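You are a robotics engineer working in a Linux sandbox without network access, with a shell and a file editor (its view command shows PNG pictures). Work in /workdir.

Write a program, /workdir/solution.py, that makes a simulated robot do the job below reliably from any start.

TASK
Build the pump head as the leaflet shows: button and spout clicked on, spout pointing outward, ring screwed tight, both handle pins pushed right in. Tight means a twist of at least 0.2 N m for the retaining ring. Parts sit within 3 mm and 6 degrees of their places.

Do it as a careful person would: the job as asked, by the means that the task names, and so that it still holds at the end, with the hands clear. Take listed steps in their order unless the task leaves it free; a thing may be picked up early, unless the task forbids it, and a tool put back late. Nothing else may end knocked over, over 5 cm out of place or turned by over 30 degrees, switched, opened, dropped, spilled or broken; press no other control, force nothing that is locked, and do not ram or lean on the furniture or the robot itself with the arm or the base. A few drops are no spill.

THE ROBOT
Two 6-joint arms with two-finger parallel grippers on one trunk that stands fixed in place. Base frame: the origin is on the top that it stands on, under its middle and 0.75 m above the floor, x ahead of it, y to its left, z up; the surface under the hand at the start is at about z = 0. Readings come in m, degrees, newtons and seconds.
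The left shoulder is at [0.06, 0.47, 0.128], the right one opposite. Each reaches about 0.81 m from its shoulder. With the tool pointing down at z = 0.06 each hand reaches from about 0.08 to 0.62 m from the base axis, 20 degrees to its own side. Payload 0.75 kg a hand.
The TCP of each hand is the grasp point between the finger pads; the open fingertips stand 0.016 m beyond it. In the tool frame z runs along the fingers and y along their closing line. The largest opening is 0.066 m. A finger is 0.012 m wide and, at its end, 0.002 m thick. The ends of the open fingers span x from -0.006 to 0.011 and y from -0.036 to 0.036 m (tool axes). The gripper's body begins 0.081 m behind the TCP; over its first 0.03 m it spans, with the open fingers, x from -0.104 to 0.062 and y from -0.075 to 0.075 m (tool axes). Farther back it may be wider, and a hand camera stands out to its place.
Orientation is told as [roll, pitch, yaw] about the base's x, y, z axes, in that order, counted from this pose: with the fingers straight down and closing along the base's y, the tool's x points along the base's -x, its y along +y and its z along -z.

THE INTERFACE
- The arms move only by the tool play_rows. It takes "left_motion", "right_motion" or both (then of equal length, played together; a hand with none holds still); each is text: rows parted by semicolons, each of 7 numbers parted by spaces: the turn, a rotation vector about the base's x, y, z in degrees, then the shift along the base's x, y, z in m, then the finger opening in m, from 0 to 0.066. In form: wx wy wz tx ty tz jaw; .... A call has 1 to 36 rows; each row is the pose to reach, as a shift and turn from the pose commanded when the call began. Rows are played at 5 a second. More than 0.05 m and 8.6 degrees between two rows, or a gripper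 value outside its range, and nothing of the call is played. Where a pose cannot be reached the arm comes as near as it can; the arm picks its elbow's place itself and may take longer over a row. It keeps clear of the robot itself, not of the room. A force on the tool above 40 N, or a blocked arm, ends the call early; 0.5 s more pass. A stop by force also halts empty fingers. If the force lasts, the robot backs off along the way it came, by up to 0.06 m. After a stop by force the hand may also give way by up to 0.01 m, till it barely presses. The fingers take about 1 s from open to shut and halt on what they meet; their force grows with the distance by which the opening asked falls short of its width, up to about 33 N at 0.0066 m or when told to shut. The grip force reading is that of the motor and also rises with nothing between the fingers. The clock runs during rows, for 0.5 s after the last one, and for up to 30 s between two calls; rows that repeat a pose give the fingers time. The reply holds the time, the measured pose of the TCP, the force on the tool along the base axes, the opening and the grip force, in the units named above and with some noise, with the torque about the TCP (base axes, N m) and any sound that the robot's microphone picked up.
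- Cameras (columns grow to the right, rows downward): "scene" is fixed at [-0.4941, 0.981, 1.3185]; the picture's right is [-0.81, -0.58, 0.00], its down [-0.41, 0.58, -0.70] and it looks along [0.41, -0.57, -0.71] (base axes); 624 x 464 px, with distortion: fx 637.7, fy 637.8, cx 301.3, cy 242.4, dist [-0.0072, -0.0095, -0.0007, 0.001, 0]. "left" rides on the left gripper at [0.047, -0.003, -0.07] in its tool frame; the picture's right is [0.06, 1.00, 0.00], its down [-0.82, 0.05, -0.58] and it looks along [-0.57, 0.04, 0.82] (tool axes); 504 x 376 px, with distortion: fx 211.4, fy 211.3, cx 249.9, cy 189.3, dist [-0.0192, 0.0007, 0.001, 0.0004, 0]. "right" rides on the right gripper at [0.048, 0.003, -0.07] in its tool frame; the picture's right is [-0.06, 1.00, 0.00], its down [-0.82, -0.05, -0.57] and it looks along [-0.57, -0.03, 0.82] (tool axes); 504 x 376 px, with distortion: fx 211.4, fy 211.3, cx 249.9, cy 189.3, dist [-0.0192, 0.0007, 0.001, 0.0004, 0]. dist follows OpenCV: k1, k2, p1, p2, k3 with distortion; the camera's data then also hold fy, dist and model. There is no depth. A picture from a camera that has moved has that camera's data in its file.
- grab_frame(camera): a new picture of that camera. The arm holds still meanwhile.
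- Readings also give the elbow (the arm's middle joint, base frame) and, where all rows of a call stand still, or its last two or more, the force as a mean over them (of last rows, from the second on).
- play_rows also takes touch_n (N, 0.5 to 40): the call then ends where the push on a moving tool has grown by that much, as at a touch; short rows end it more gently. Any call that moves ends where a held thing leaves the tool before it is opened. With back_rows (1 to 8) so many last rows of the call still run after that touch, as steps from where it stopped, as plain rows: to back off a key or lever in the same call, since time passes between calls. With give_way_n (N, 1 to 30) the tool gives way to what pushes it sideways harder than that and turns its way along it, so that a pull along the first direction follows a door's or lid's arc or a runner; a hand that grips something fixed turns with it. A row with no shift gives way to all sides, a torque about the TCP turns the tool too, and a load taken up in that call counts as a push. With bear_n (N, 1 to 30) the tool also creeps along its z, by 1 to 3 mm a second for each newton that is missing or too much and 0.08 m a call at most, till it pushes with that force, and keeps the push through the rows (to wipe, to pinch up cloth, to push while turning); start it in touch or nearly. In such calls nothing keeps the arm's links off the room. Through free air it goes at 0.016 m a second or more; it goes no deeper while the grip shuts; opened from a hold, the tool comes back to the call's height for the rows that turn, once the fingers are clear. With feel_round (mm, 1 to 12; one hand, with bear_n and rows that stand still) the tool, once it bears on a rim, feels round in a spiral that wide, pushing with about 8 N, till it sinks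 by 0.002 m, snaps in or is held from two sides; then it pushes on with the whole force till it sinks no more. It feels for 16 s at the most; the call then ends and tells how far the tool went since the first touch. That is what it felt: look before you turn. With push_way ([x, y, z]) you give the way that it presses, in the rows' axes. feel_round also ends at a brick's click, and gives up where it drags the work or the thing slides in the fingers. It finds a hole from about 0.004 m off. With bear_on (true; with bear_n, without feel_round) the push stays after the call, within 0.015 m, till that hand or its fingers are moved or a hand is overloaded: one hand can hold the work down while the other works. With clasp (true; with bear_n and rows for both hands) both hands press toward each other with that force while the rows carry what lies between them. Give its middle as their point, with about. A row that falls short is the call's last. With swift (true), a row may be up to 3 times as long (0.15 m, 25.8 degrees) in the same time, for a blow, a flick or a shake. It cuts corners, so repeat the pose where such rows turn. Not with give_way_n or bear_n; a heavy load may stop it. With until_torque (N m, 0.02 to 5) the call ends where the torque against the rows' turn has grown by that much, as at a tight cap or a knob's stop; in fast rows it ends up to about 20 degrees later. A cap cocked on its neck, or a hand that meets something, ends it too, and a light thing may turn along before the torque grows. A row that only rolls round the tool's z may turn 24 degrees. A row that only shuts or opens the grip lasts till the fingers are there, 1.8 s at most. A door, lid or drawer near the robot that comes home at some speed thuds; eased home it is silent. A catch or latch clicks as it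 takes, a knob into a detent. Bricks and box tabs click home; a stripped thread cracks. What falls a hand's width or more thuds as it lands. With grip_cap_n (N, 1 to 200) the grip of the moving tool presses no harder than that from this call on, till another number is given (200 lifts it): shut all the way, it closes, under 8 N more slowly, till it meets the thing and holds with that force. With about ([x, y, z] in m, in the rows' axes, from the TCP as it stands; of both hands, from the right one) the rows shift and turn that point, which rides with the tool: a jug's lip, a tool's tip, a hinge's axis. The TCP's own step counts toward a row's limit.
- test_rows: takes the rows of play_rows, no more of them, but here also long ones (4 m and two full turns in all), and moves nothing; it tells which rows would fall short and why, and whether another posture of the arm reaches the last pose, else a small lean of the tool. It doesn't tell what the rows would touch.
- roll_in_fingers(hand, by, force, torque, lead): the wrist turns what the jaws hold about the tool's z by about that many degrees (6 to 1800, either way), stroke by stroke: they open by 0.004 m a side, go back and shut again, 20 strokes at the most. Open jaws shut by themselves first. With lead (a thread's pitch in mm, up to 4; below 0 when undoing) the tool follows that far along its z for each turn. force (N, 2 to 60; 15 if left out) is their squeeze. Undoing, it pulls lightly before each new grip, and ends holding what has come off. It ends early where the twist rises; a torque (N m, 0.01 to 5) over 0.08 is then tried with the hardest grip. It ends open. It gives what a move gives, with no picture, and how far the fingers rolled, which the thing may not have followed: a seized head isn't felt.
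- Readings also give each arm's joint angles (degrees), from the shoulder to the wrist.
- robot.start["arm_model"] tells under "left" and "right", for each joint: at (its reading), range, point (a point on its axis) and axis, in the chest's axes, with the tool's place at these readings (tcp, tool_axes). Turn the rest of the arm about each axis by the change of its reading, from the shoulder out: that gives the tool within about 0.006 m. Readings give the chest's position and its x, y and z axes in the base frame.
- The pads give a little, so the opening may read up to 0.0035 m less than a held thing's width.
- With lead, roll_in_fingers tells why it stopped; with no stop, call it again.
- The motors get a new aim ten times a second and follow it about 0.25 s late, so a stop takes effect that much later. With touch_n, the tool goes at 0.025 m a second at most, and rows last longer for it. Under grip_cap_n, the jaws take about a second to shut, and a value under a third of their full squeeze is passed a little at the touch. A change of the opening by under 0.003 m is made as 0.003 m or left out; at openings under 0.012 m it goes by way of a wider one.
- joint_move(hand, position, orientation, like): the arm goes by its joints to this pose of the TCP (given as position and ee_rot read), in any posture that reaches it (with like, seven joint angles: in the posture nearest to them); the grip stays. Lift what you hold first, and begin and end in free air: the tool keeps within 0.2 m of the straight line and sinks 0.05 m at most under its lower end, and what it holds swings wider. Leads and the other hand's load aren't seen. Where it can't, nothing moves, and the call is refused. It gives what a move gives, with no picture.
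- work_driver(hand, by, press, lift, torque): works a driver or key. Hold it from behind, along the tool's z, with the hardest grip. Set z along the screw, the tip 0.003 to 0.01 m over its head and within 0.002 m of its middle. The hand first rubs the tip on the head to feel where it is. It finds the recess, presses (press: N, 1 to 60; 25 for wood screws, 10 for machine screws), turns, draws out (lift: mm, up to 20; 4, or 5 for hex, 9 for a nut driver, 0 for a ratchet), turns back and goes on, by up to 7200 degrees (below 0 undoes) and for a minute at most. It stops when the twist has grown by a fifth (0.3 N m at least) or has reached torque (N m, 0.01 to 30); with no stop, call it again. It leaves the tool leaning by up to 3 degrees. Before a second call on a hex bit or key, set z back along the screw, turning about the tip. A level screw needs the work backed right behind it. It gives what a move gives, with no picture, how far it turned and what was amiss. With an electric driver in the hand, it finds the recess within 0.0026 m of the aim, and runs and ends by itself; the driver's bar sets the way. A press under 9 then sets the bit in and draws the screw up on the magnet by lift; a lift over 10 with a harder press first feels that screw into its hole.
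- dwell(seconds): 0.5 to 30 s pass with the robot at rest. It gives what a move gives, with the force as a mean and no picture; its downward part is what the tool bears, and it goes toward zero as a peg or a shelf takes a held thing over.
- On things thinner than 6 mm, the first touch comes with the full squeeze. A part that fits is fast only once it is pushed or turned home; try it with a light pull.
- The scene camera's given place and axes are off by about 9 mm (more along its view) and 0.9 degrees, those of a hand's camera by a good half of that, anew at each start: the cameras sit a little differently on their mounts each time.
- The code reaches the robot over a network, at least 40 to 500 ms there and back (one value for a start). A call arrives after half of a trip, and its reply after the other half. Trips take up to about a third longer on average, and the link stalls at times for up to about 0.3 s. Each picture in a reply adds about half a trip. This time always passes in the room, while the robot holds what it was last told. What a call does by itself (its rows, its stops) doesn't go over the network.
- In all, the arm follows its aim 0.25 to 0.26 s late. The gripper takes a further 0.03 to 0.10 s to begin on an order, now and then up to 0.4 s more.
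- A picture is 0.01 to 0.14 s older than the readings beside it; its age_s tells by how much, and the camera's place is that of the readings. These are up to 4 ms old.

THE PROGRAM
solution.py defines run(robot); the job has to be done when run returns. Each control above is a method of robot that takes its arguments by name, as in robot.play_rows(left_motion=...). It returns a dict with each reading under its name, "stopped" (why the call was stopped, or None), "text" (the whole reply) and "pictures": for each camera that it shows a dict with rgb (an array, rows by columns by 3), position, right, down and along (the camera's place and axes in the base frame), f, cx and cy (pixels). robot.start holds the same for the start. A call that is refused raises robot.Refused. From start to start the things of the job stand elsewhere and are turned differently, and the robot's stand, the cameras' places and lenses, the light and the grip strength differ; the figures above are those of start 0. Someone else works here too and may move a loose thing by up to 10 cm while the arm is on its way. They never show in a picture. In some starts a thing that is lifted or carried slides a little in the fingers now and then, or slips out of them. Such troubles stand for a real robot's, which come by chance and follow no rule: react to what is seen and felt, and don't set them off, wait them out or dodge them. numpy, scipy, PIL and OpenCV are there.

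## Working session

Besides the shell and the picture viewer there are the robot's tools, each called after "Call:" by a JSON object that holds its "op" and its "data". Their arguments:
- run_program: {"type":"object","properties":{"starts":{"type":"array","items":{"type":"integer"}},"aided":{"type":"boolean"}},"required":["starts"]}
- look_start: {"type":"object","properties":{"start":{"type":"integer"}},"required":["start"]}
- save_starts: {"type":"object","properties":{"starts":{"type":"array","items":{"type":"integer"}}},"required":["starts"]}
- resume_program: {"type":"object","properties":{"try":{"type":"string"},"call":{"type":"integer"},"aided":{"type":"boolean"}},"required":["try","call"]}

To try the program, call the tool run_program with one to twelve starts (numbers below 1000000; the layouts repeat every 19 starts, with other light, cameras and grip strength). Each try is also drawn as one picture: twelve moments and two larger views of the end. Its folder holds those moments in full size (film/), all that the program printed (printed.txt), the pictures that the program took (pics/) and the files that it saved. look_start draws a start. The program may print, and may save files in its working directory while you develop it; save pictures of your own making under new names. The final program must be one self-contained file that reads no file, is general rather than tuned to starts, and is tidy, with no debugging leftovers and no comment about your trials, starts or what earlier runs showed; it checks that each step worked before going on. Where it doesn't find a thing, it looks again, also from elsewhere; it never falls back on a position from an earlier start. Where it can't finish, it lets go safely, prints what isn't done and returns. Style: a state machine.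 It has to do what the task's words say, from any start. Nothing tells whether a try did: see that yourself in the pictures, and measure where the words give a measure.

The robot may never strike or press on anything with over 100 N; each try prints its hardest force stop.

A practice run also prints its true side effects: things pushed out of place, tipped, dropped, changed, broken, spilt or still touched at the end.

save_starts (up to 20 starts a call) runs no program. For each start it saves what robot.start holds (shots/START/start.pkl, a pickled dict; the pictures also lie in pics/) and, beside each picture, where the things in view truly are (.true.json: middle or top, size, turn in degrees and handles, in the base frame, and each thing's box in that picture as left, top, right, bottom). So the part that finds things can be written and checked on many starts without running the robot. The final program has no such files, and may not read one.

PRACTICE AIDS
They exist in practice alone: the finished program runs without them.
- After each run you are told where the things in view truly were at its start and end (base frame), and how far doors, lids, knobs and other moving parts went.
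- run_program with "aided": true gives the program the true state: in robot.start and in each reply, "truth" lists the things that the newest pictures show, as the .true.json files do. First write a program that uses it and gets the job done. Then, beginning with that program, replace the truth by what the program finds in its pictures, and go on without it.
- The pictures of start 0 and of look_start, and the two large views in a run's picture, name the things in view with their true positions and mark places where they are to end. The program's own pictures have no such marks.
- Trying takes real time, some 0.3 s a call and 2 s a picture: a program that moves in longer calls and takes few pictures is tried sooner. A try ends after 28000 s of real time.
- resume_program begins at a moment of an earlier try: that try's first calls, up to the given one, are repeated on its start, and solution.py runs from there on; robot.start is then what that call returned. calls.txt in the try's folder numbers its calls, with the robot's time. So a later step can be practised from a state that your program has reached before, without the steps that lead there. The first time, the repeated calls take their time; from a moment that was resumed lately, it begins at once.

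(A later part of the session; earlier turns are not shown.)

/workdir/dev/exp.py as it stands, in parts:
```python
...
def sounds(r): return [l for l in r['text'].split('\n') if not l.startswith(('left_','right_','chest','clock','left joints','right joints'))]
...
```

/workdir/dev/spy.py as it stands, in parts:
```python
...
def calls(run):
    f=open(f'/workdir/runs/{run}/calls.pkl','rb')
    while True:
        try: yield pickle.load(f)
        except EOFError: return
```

Call:
{"op": "run_program", "data": {"starts": [80,81,82,83,84,85,86,87,88,93], "aided": true}}

```text
start 80: the program ran to its end; ended at 1531 s after 711 calls; force stops 0; side effects: none; picture: runs/043_start80/film.png
truly, at the start (base frame, m): pump housing middle [0.251, 0.019, 0.027], turned -162.0 degrees; air valve middle [0.448, 0.151, 0.017], turned 93.0 degrees; pump spring middle [0.443, 0.255, 0.017], turned -100.0 degrees; pump bellows middle [0.189, -0.279, 0.023], turned 105.0 degrees; carrying handle middle [0.376, -0.186, 0.008], turned 180.0 degrees; handle pin middle [0.366, 0.246, 0.016], turned 93.0 degrees; handle pin middle [0.366, 0.171, 0.016], turned 93.0 degrees; pump button middle [0.148, -0.152, 0.009], turned 45.0 degrees; retaining ring middle [0.289, -0.298, 0.01], turned 61.0 degrees; pouring spout middle [0.224, 0.321, 0.007], turned 3.0 degrees; leaflet middle [0.607, -0.027, 0.133], turned -93.0 degrees
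truly, at the end (base frame, m): pump housing middle [0.243, -0.002, 0.027], turned 91.0 degrees; carrying handle middle [0.21, -0.002, 0.036], turned 91.0 degrees; handle pin middle [0.243, -0.05, 0.035], turned 16.0 degrees; handle pin middle [0.242, 0.046, 0.035], turned -85.0 degrees; pump button middle [0.243, -0.002, 0.067], turned -176.0 degrees; retaining ring middle [0.243, -0.002, 0.056], turned 85.0 degrees; pouring spout middle [0.327, -0.001, 0.037], turned 90.0 degrees; bezel ring middle [0.369, 0.59, 0.006], turned -90.0 degrees; push button middle [0.274, 0.636, 0.008], turned -90.0 degrees; bezel ring middle [0.369, 0.675, 0.006], turned -90.0 degrees
fetch: the bellows is not where it was
The pump head is built.

start 81: the program ran to its end; ended at 1428 s after 710 calls; force stops 0; side effects: none; picture: runs/043_start81/film.png
truly, at the start (base frame, m): pump housing middle [0.292, 0.025, 0.027], turned -88.0 degrees; air valve middle [0.309, 0.197, 0.025], turned 168.0 degrees; pump spring middle [0.461, 0.116, 0.017], turned -16.0 degrees; pump bellows middle [0.088, -0.059, 0.023], turned -172.0 degrees; carrying handle middle [0.437, -0.142, 0.008], turned -163.0 degrees; handle pin middle [0.366, 0.296, 0.016], turned 93.0 degrees; handle pin middle [0.366, 0.221, 0.016], turned 93.0 degrees; pump button middle [0.291, -0.125, 0.009], turned 19.0 degrees; retaining ring middle [0.286, -0.253, 0.01], turned -111.0 degrees; pouring spout middle [0.325, 0.393, 0.012], turned 41.0 degrees; leaflet middle [0.613, 0.156, 0.133], turned -85.0 degrees
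truly, at the end (base frame, m): pump housing middle [0.273, 0.021, 0.027], turned -91.0 degrees; carrying handle middle [0.307, 0.02, 0.036], turned -91.0 degrees; handle pin middle [0.275, 0.069, 0.035], turned -86.0 degrees; handle pin middle [0.273, -0.027, 0.035], turned 95.0 degrees; pump button middle [0.274, 0.02, 0.067], turned 32.0 degrees; retaining ring middle [0.274, 0.021, 0.056], turned 131.0 degrees; pouring spout middle [0.189, 0.023, 0.037], turned -92.0 degrees; bezel ring middle [0.369, 0.64, 0.006], turned -90.0 degrees; push button middle [0.274, 0.686, 0.008], turned -90.0 degrees; bezel ring middle [0.369, 0.725, 0.006], turned -90.0 degrees; leaflet middle [0.613, 0.156, 0.133], turned -85.0 degrees
The pump head is built.

start 82: the program ran to its end; ended at 1318 s after 706 calls; force stops 0; side effects: none; picture: runs/043_start82/film.png
truly, at the start (base frame, m): pump housing middle [0.376, 0.036, 0.027], turned -5.0 degrees; air valve middle [0.111, 0.112, 0.017], turned -156.0 degrees; pump spring middle [0.3, 0.281, 0.025], turned 97.0 degrees; pump bellows middle [0.164, 0.023, 0.023], turned 50.0 degrees; carrying handle middle [0.376, -0.203, 0.008], turned -15.0 degrees; handle pin middle [0.366, 0.246, 0.016], turned 93.0 degrees; handle pin middle [0.366, 0.171, 0.016], turned 93.0 degrees; pump button middle [0.129, -0.142, 0.009], turned -94.0 degrees; retaining ring middle [0.452, -0.372, 0.01], turned -126.0 degrees; pouring spout middle [0.302, 0.347, 0.012], turned 119.0 degrees; leaflet middle [0.605, 0.008, 0.133], turned -93.0 degrees
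truly, at the end (base frame, m): pump housing middle [0.273, -0.002, 0.027], turned 90.0 degrees; carrying handle middle [0.239, -0.002, 0.036], turned 89.0 degrees; handle pin middle [0.273, 0.046, 0.035], turned -92.0 degrees; pump button middle [0.272, -0.001, 0.067], turned -135.0 degrees; retaining ring middle [0.272, -0.002, 0.056], turned 104.0 degrees; pouring spout middle [0.357, -0.003, 0.037], turned 90.0 degrees
The pump head is built.

start 83: the program ran to its end; ended at 1245 s after 682 calls; force stops 0; side effects: none; picture: runs/043_start83/film.png
truly, at the start (base frame, m): pump housing middle [0.102, -0.154, 0.027], turned 111.0 degrees; air valve middle [0.377, -0.177, 0.017], turned 158.0 degrees; pump spring middle [0.152, 0.081, 0.017], turned -98.0 degrees; pump bellows middle [0.308, -0.487, 0.023], turned -149.0 degrees; carrying handle middle [0.421, -0.294, 0.008], turned 85.0 degrees; handle pin middle [0.366, 0.046, 0.016], turned 93.0 degrees; handle pin middle [0.366, -0.029, 0.016], turned 93.0 degrees; pump button middle [0.303, -0.314, 0.009], turned 144.0 degrees; retaining ring middle [0.216, -0.47, 0.01], turned 77.0 degrees; pouring spout middle [0.328, 0.144, 0.012], turned 39.0 degrees; bezel ring middle [0.369, 0.475, 0.006], turned -90.0 degrees; bezel ring middle [0.369, 0.39, 0.006], turned -90.0 degrees; push button middle [0.274, 0.436, 0.008], turned -90.0 degrees; leaflet middle [0.623, 0.75, 0.133], turned -90.0 degrees
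truly, at the end (base frame, m): pump housing middle [0.315, -0.139, 0.027], turned -60.0 degrees; carrying handle middle [0.344, -0.122, 0.036], turned -60.0 degrees; handle pin middle [0.34, -0.18, 0.035], turned 125.0 degrees; handle pin middle [0.292, -0.098, 0.035], turned -145.0 degrees; pump button middle [0.315, -0.139, 0.067], turned -49.0 degrees; retaining ring middle [0.316, -0.139, 0.056], turned 90.0 degrees; pouring spout middle [0.242, -0.181, 0.037], turned -62.0 degrees; push button middle [0.274, 0.436, 0.008], turned -90.0 degrees; bezel ring middle [0.369, 0.475, 0.006], turned -90.0 degrees; bezel ring middle [0.369, 0.39, 0.006], turned -90.0 degrees
The pump head is built.

start 84: the program ran to its end; ended at 1229 s after 691 calls; force stops 0; side effects: none; picture: runs/043_start84/film.png
truly, at the start (base frame, m): pump housing middle [0.174, -0.013, 0.027], turned -75.0 degrees; air valve middle [0.321, -0.116, 0.017], turned -165.0 degrees; pump spring middle [0.267, 0.091, 0.017], turned -73.0 degrees; pump bellows middle [0.353, 0.015, 0.023], turned -76.0 degrees; carrying handle middle [0.363, -0.315, 0.008], turned 34.0 degrees; handle pin middle [0.266, 0.246, 0.016], turned 93.0 degrees; handle pin middle [0.266, 0.171, 0.016], turned 93.0 degrees; pump button middle [0.25, -0.155, 0.009], turned 173.0 degrees; retaining ring middle [0.209, -0.311, 0.01], turned 26.0 degrees; pouring spout middle [0.182, 0.279, 0.015], turned 151.0 degrees; leaflet middle [0.521, 0.03, 0.133], turned -92.0 degrees
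truly, at the end (base frame, m): pump housing middle [0.248, 0.001, 0.027], turned 90.0 degrees; carrying handle middle [0.215, 0.002, 0.036], turned 90.0 degrees; handle pin middle [0.247, 0.05, 0.035], turned -85.0 degrees; handle pin middle [0.248, -0.046, 0.035], turned 95.0 degrees; pump button middle [0.248, 0.001, 0.067], turned 11.0 degrees; retaining ring middle [0.248, 0.001, 0.056], turned 179.0 degrees; pouring spout middle [0.333, 0.002, 0.037], turned 91.0 degrees; bezel ring middle [0.269, 0.59, 0.006], turned -90.0 degrees
fetch: the spout is not where it was
The pump head is built.

start 85: the program ran to its end; ended at 1841 s after 980 calls; force stops 0; side effects: none; picture: runs/043_start85/film.png
truly, at the start (base frame, m): pump housing middle [0.177, -0.059, 0.027], turned -173.0 degrees; air valve middle [0.357, -0.011, 0.017], turned 129.0 degrees; pump spring middle [0.132, 0.054, 0.017], turned -16.0 degrees; pump bellows middle [0.013, -0.114, 0.023], turned -140.0 degrees; carrying handle middle [0.081, 0.17, 0.008], turned -117.0 degrees; handle pin middle [0.084, -0.296, 0.016], turned -87.0 degrees; handle pin middle [0.084, -0.221, 0.016], turned -87.0 degrees; retaining ring middle [0.183, 0.303, 0.01], turned 17.0 degrees; pouring spout middle [0.223, -0.314, 0.007], turned -91.0 degrees
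truly, at the end (base frame, m): pump housing middle [0.268, -0.007, 0.027], turned 0.0 degrees; carrying handle middle [0.267, 0.026, 0.036], turned 0.0 degrees; handle pin middle [0.084, -0.296, 0.016], turned -87.0 degrees; handle pin middle [0.322, -0.006, 0.035], turned -92.0 degrees; pump button middle [0.268, -0.006, 0.067], turned 86.0 degrees; retaining ring middle [0.268, -0.007, 0.056], turned 156.0 degrees; pouring spout middle [0.269, -0.092, 0.037], turned 1.0 degrees
fetch: the fingers closed to 16.1 mm on the spout
relay: no grip brings the pin to its place
relay: no grip brings the pin to its place
relay: no grip brings the pin to its place
relay: no grip brings the pin to its place
relay: no grip brings the pin to its place
relay: no grip brings the pin to its place
relay: no grip brings the pin to its place
relay: no grip brings the pin to its place
relay: no grip brings the pin to its place
relay: no grip brings the pin to its place
relay: no grip brings the pin to its place
relay: no grip brings the pin to its place
relay: no grip brings the pin to its place
Not done: the pin is not fitted; the pins are not pushed right in

start 86: the program ran to its end; ended at 1200 s after 675 calls; force stops 0; side effects: none; picture: runs/043_start86/film.png
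truly, at the start (base frame, m): pump housing middle [0.188, 0.054, 0.027], turned -115.0 degrees; air valve middle [0.386, 0.086, 0.017], turned -131.0 degrees; pump spring middle [0.315, 0.077, 0.017], turned 114.0 degrees; pump bellows middle [0.354, -0.077, 0.023], turned 27.0 degrees; carrying handle middle [0.446, -0.249, 0.008], turned -111.0 degrees; handle pin middle [0.316, 0.296, 0.016], turned 93.0 degrees; handle pin middle [0.316, 0.221, 0.016], turned 93.0 degrees; pump button middle [0.183, -0.138, 0.009], turned 160.0 degrees; retaining ring middle [0.262, -0.362, 0.01], turned 68.0 degrees; pouring spout middle [0.246, 0.35, 0.028], turned -90.0 degrees; leaflet middle [0.557, 0.164, 0.133], turned -84.0 degrees
truly, at the end (base frame, m): pump housing middle [0.25, -0.001, 0.027], turned 90.0 degrees; carrying handle middle [0.216, -0.001, 0.036], turned 90.0 degrees; handle pin middle [0.249, 0.047, 0.035], turned -175.0 degrees; handle pin middle [0.25, -0.048, 0.035], turned 95.0 degrees; pump button middle [0.249, 0.0, 0.067], turned 64.0 degrees; retaining ring middle [0.249, -0.001, 0.056], turned 56.0 degrees; pouring spout middle [0.334, 0.0, 0.037], turned 91.0 degrees; leaflet middle [0.557, 0.164, 0.133], turned -84.0 degrees
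The pump head is built.

start 87: the program ran to its end; ended at 1206 s after 678 calls; force stops 0; side effects: none; picture: runs/043_start87/film.png
truly, at the start (base frame, m): pump housing middle [0.274, 0.076, 0.027], turned -8.0 degrees; air valve middle [0.414, 0.157, 0.017], turned 23.0 degrees; pump spring middle [0.423, 0.256, 0.017], turned 21.0 degrees; pump bellows middle [0.292, -0.104, 0.023], turned 163.0 degrees; carrying handle middle [0.371, -0.233, 0.008], turned 5.0 degrees; handle pin middle [0.316, 0.296, 0.016], turned 93.0 degrees; handle pin middle [0.316, 0.221, 0.016], turned 93.0 degrees; pump button middle [0.153, -0.019, 0.009], turned -3.0 degrees; retaining ring middle [0.111, -0.215, 0.01], turned -166.0 degrees; pouring spout middle [0.164, 0.327, 0.007], turned -130.0 degrees; leaflet middle [0.563, 0.018, 0.133], turned -90.0 degrees
truly, at the end (base frame, m): pump housing middle [0.265, -0.002, 0.027], turned 90.0 degrees; carrying handle middle [0.232, -0.003, 0.036], turned 91.0 degrees; handle pin middle [0.264, 0.045, 0.035], turned -82.0 degrees; handle pin middle [0.265, -0.05, 0.035], turned 94.0 degrees; pump button middle [0.265, -0.003, 0.067], turned 163.0 degrees; retaining ring middle [0.265, -0.002, 0.056], turned -80.0 degrees; pouring spout middle [0.35, -0.003, 0.037], turned 89.0 degrees; bezel ring middle [0.319, 0.64, 0.006], turned -90.0 degrees; push button middle [0.224, 0.686, 0.008], turned -90.0 degrees; bezel ring middle [0.319, 0.725, 0.006], turned -90.0 degrees
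The pump head is built.

start 88: the program ran to its end; ended at 1365 s after 701 calls; force stops 0; side effects: none; picture: runs/043_start88/film.png
truly, at the start (base frame, m): pump housing middle [0.211, 0.026, 0.027], turned -138.0 degrees; pump spring middle [0.168, 0.236, 0.017], turned 49.0 degrees; pump bellows middle [0.413, 0.118, 0.023], turned 147.0 degrees; carrying handle middle [0.46, -0.224, 0.008], turned 78.0 degrees; handle pin middle [0.366, 0.296, 0.016], turned 93.0 degrees; handle pin middle [0.366, 0.221, 0.016], turned 93.0 degrees; pump button middle [0.231, -0.268, 0.009], turned 103.0 degrees; retaining ring middle [0.339, -0.297, 0.01], turned -79.0 degrees; pouring spout middle [0.34, 0.374, 0.015], turned -72.0 degrees; leaflet middle [0.616, 0.092, 0.133], turned -87.0 degrees
truly, at the end (base frame, m): pump housing middle [0.244, 0.001, 0.027], turned 91.0 degrees; carrying handle middle [0.211, 0.001, 0.036], turned 91.0 degrees; handle pin middle [0.243, 0.049, 0.035], turned -8.0 degrees; handle pin middle [0.244, -0.047, 0.035], turned 95.0 degrees; pump button middle [0.244, 0.001, 0.067], turned -136.0 degrees; retaining ring middle [0.244, 0.001, 0.056], turned 132.0 degrees; pouring spout middle [0.329, 0.002, 0.037], turned 89.0 degrees; bezel ring middle [0.369, 0.64, 0.006], turned -90.0 degrees; push button middle [0.274, 0.686, 0.008], turned -90.0 degrees; bezel ring middle [0.369, 0.725, 0.006], turned -90.0 degrees
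The pump head is built.

start 93: the program ran to its end; ended at 1537 s after 765 calls; force stops 0; side effects: none; picture: runs/043_start93/film.png
truly, at the start (base frame, m): pump housing middle [0.201, 0.095, 0.027], turned -134.0 degrees; air valve middle [0.446, 0.103, 0.017], turned 148.0 degrees; pump spring middle [0.392, 0.028, 0.017], turned 45.0 degrees; pump bellows middle [0.112, -0.174, 0.023], turned 4.0 degrees; carrying handle middle [0.377, -0.129, 0.008], turned -172.0 degrees; handle pin middle [0.316, 0.296, 0.016], turned 93.0 degrees; handle pin middle [0.316, 0.221, 0.016], turned 93.0 degrees; pump button middle [0.218, -0.093, 0.009], turned 32.0 degrees; retaining ring middle [0.199, -0.203, 0.01], turned -26.0 degrees; pouring spout middle [0.238, 0.342, 0.015], turned -32.0 degrees; leaflet middle [0.576, 0.043, 0.133], turned -88.0 degrees
truly, at the end (base frame, m): pump housing middle [0.248, 0.006, 0.027], turned 91.0 degrees; carrying handle middle [0.215, 0.006, 0.036], turned 91.0 degrees; handle pin middle [0.247, 0.054, 0.035], turned -175.0 degrees; handle pin middle [0.249, -0.042, 0.035], turned 96.0 degrees; pump button middle [0.248, 0.006, 0.067], turned -98.0 degrees; retaining ring middle [0.248, 0.005, 0.056], turned -126.0 degrees; pouring spout middle [0.333, 0.007, 0.037], turned 91.0 degrees; bezel ring middle [0.319, 0.64, 0.006], turned -90.0 degrees
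fetch: the ring is not where it was
search: the right arm was stopped: stopped in row 7 (right hand): the arm was blocked (upper arm on something outside); the commanded pose is now the measured one
search: the right arm was stopped: stopped in row 5 (right hand): the arm was blocked (upper arm on something outside); the commanded pose is now the measured one
The pump head is built.
```

```bash
cd /workdir/dev; export OMP_NUM_THREADS=1 OPENBLAS_NUM_THREADS=1 PYTHONPATH=.:$PYTHONPATH; grep -n -B8 -A14 "ring is not where it was$" ../runs/043_start93/log.txt | cut -c1-200 | head -40; python3 - <<'E'
from exp import *
prev=None
for n,name,k,r in calls('043_start93'):
    if r.get('stopped'):
        print(n,'before',prev['right_joint angles'],prev['right_elbow'],prev['right_position']); print('   at',r['right_joint angles'],r['right_elbow'],r['right_position'],r['right_ee_rot'],r['right_contact_force'],[l for l in sounds(r)][:3])
    if 'right_elbow' in r: prev=r
E
cat ../src/60_kinematics.py
```

```text
81-    press_home True
82-== 235 t 470.7 check ['button']
83-    fit housing sc [0.46 0.31] paint 0.81 at [204.  88.  33.] yaw 135 true (201 93 27 y-134 t0)
84-    measure button off [-0.6  0.1 -0.5  1.   3.1  0.1] sc [0.55 0.52] paint 0.59 true (202 93 67 y37 t0) | (201 93 27 y-134 t0)
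85-== 237 t None arrange ['ring']
86-== 237 t None fetch ['ring']
87-    fit !! the ring is not where it was ring sc [0.03] paint 0.13 at [ 200. -209.    9.] yaw -6 true (153 -251 10 y-26 t0)
88-    take !! the ring is not where it was right ring w 65.7 z [ 0.05 -0.33 -0.94] held 
89:fetch: the ring is not where it was
90-== 244 t None recover ['ring']
91-== 246 t 492.4 search ['ring']
92-search: the right arm was stopped: stopped in row 7 (right hand): the arm was blocked (upper arm on something outside); the commanded pose is now the measured one
93-== 248 t 497.8 recover ['ring']
94-== 250 t 499.7 search ['ring']
95-search: the right arm was stopped: stopped in row 5 (right hand): the arm was blocked (upper arm on something outside); the commanded pose is now the measured one
96-== 251 t 501.5 recover ['ring']
97-    fit housing sc [0.47 0.52] paint 0.86 at [204.  87.  38.] yaw 135 true (201 93 27 y-134 t0)
98-== 261 t None search ['ring']
99-    locate ring lost False sc 0.63 at [ 152. -256.    9.] z [-0.  0.  1.] true (153 -251 10 y-26 t0)
100-== 310 t 631.2 arrange ['ring']
101-== 310 t 631.2 fetch ['ring']
102-    fit ring sc [0.8] paint 0.88 at [ 153. -256.    9.] yaw -4 true (153 -251 10 y-26 t0)
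103-    fit ring sc [0.71 0.79] paint 0.91 at [ 153. -256.    8.] yaw -4 true (153 -251 10 y-26 t0)
248 before [67.2, -7.2, 0.0, 112.7, -2.7, 79.1, -15.7] [0.068, -0.4499, 0.4331] [0.1825, -0.2023, 0.1536]
   at [63.9, -22.5, 0.0, 121.2, 0.5, 75.7, -4.6] [0.034, -0.5241, 0.4281] [0.1715, -0.2393, 0.1835] [0.0, -5.6, 68.4] [-0.7, 0.3, -0.5] ['the right upper arm leant on something, up to 35 N', 'hardest press of base, trunk or arm so far: 33 N', 'stops so far: 1']
251 before [63.8, -22.5, 0.0, 121.2, 0.5, 75.7, -4.9] [0.034, -0.523, 0.4281] [0.1718, -0.2394, 0.1836]
   at [63.8, -22.5, 0.0, 123.6, 1.0, 74.7, -1.4] [0.034, -0.5241, 0.4281] [0.1673, -0.245, 0.1709] [0.9, -4.2, 64.8] [-2.0, -0.6, -2.9] ['the right upper arm leant on something, up to 52 N', 'hardest press of base, trunk or arm so far: 50 N', 'stops so far: 2']
# ----------------------------------------------------------------------------------------- kinematics

SIDES = {'left': 1, 'right': -1}
SHOULDER = np.array([0.06, 0.47, 0.128])
UPPER_ARM, UPPER_BEND, FOREARM, HAND = 0.3059, 11.23 * DEG, 0.3, 0.1997
LOWEST = np.array([-60, -60, 20, -100, 12, -168]) * DEG
HIGHEST = np.array([75.3, 66, 160, 100, 122, 168]) * DEG     # the first joint is held up by the robot's body
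DOWN = pose(np.diag([-1.0, 1.0, -1.0]))


def about_y(a):
    c, s = np.cos(a), np.sin(a)
    return np.array([[c, 0, s], [0, 1, 0], [-s, 0, c]])


def about_z(a):
    c, s = np.cos(a), np.sin(a)
    return np.array([[c, -s, 0], [s, c, 0], [0, 0, 1]])


def forward(side, q):
    """The tool's pose at the joint angles q."""
    swing = about_z(-side * q[0])
    fore = swing @ about_y(q[1] + q[2])
    R = fore @ about_z(-side * q[3]) @ about_y(q[4]) @ about_z(-side * q[5])
    elbow = SHOULDER * [1, side, 1] + UPPER_ARM * swing @ about_y(q[1] + UPPER_BEND)[:, 2]
    return pose(R, elbow + FOREARM * fore[:, 2] + HAND * R[:, 2])


def backward(side, M):
    """The joint angles for one or many tool poses, the elbow up and the wrist bent down; NaN if out of reach."""
    x, y, z = (M[..., :3, 3] - HAND * M[..., :3, 2] - SHOULDER * [1, side, 1]).T
    cos = (x * x + y * y + z * z - UPPER_ARM ** 2 - FOREARM ** 2) / (2 * UPPER_ARM * FOREARM)
    swing, bend = np.arctan2(y, x), np.arccos(np.where(abs(cos) < 1, cos, np.nan))
    lift = np.arctan2(np.hypot(x, y), z) - np.arctan2(FOREARM * np.sin(bend), UPPER_ARM + FOREARM * cos)
    s, c, S, C = np.sin(swing), np.cos(swing), np.sin(lift + bend), np.cos(lift + bend)
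    W = np.einsum('ij...,...jk->ik...', [[c * C, s * C, -S], [-s, c, 0 * s], [c * S, s * S, C]], M[..., :3, :3])
    return np.array([-side * swing, lift - UPPER_BEND, bend + UPPER_BEND, -side * np.arctan2(W[1, 2], W[0, 2]),
                     np.arccos(np.clip(W[2, 2], -1, 1)), -side * np.arctan2(W[2, 1], -W[2, 0])]).T


def levers(q):
    """How hard gravity loads the shoulder, the elbow, the forearm's roll and the wrist; 1 is about the most."""
    q = q.T
    upper, fore = np.sin(q[1] + UPPER_BEND), q[1] + q[2]
    hand = np.sin(fore) * np.cos(q[4]) + np.cos(fore) * np.sin(q[4]) * np.cos(q[3])
    elbow = 0.8 * np.sin(fore) + 0.2 * hand
    roll = -np.sin(fore) * np.sin(q[4]) * np.sin(q[3])
    wrist = np.sin(fore) * np.cos(q[4]) * np.cos(q[3]) + np.cos(fore) * np.sin(q[4])
    return np.array([0 * roll, 0.6 * upper + 0.45 * elbow, elbow, roll, wrist, 0 * roll]).T


def polar(side, swing, reach, height, twist=0, lean=0):
    """A tool pose told from the shoulder: swung toward the middle, leaning outward, twisted about itself."""
    outward = pose(p=SHOULDER * [1, side, 0]) @ turn(EZ, -side * swing) @ shift(reach, 0, height)
    return outward @ turn(EY, -lean) @ turn(EZ, side * twist) @ DOWN


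def jacobian(side, q, point=np.eye(4)):
    """How a pose that rides with the tool moves with each joint."""
    M = forward(side, q) @ point
    return np.array([gap(forward(side, q + step) @ point, M) / 1e-6 for step in np.eye(6) * 1e-6]).T
```

View /workdir/runs/043_start93/film.png

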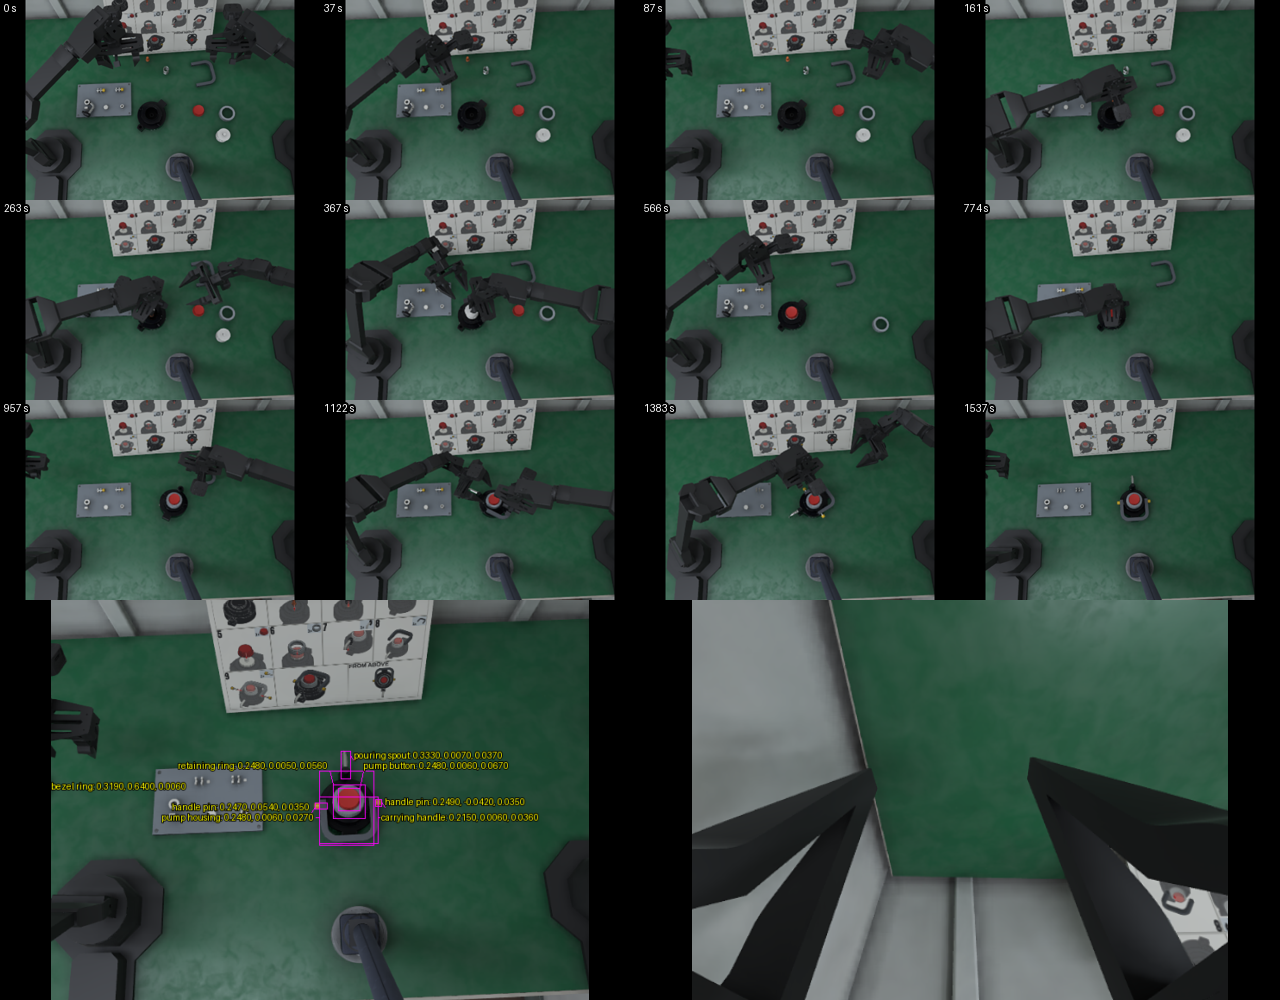

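```bash
cd /workdir; ls runs | tail -30; cat src/60_kinematics.py
```

```text
040_start62
040_start63
040_start64
040_start65
040_start66
040_start67
040_start68
040_start69
041_start70
041_start71
041_start72
041_start73
041_start74
041_start75
041_start76
041_start77
041_start78
041_start79
042_start74
042_start77
043_start80
043_start81
043_start82
043_start83
043_start84
043_start85
043_start86
043_start87
043_start88
043_start93
# ----------------------------------------------------------------------------------------- kinematics

SIDES = {'left': 1, 'right': -1}
SHOULDER = np.array([0.06, 0.47, 0.128])
UPPER_ARM, UPPER_BEND, FOREARM, HAND = 0.3059, 11.23 * DEG, 0.3, 0.1997
LOWEST = np.array([-60, -60, 20, -100, 12, -168]) * DEG
HIGHEST = np.array([75.3, 66, 160, 100, 122, 168]) * DEG     # the first joint is held up by the robot's body
DOWN = pose(np.diag([-1.0, 1.0, -1.0]))


def about_y(a):
    c, s = np.cos(a), np.sin(a)
    return np.array([[c, 0, s], [0, 1, 0], [-s, 0, c]])


def about_z(a):
    c, s = np.cos(a), np.sin(a)
    return np.array([[c, -s, 0], [s, c, 0], [0, 0, 1]])


def forward(side, q):
    """The tool's pose at the joint angles q."""
    swing = about_z(-side * q[0])
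    fore = swing @ about_y(q[1] + q[2])
    R = fore @ about_z(-side * q[3]) @ about_y(q[4]) @ about_z(-side * q[5])
    elbow = SHOULDER * [1, side, 1] + UPPER_ARM * swing @ about_y(q[1] + UPPER_BEND)[:, 2]
    return pose(R, elbow + FOREARM * fore[:, 2] + HAND * R[:, 2])


def backward(side, M):
    """The joint angles for one or many tool poses, the elbow up and the wrist bent down; NaN if out of reach."""
    x, y, z = (M[..., :3, 3] - HAND * M[..., :3, 2] - SHOULDER * [1, side, 1]).T
    cos = (x * x + y * y + z * z - UPPER_ARM ** 2 - FOREARM ** 2) / (2 * UPPER_ARM * FOREARM)
    swing, bend = np.arctan2(y, x), np.arccos(np.where(abs(cos) < 1, cos, np.nan))
    lift = np.arctan2(np.hypot(x, y), z) - np.arctan2(FOREARM * np.sin(bend), UPPER_ARM + FOREARM * cos)
    s, c, S, C = np.sin(swing), np.cos(swing), np.sin(lift + bend), np.cos(lift + bend)
    W = np.einsum('ij...,...jk->ik...', [[c * C, s * C, -S], [-s, c, 0 * s], [c * S, s * S, C]], M[..., :3, :3])
    return np.array([-side * swing, lift - UPPER_BEND, bend + UPPER_BEND, -side * np.arctan2(W[1, 2], W[0, 2]),
                     np.arccos(np.clip(W[2, 2], -1, 1)), -side * np.arctan2(W[2, 1], -W[2, 0])]).T


def levers(q):
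    """How hard gravity loads the shoulder, the elbow, the forearm's roll and the wrist; 1 is about the most."""
    q = q.T
    upper, fore = np.sin(q[1] + UPPER_BEND), q[1] + q[2]
    hand = np.sin(fore) * np.cos(q[4]) + np.cos(fore) * np.sin(q[4]) * np.cos(q[3])
    elbow = 0.8 * np.sin(fore) + 0.2 * hand
    roll = -np.sin(fore) * np.sin(q[4]) * np.sin(q[3])
    wrist = np.sin(fore) * np.cos(q[4]) * np.cos(q[3]) + np.cos(fore) * np.sin(q[4])
    return np.array([0 * roll, 0.6 * upper + 0.45 * elbow, elbow, roll, wrist, 0 * roll]).T


def polar(side, swing, reach, height, twist=0, lean=0):
    """A tool pose told from the shoulder: swung toward the middle, leaning outward, twisted about itself."""
    outward = pose(p=SHOULDER * [1, side, 0]) @ turn(EZ, -side * swing) @ shift(reach, 0, height)
    return outward @ turn(EY, -lean) @ turn(EZ, side * twist) @ DOWN


def jacobian(side, q, point=np.eye(4)):
    """How a pose that rides with the tool moves with each joint."""
    M = forward(side, q) @ point
    return np.array([gap(forward(side, q + step) @ point, M) / 1e-6 for step in np.eye(6) * 1e-6]).T
```

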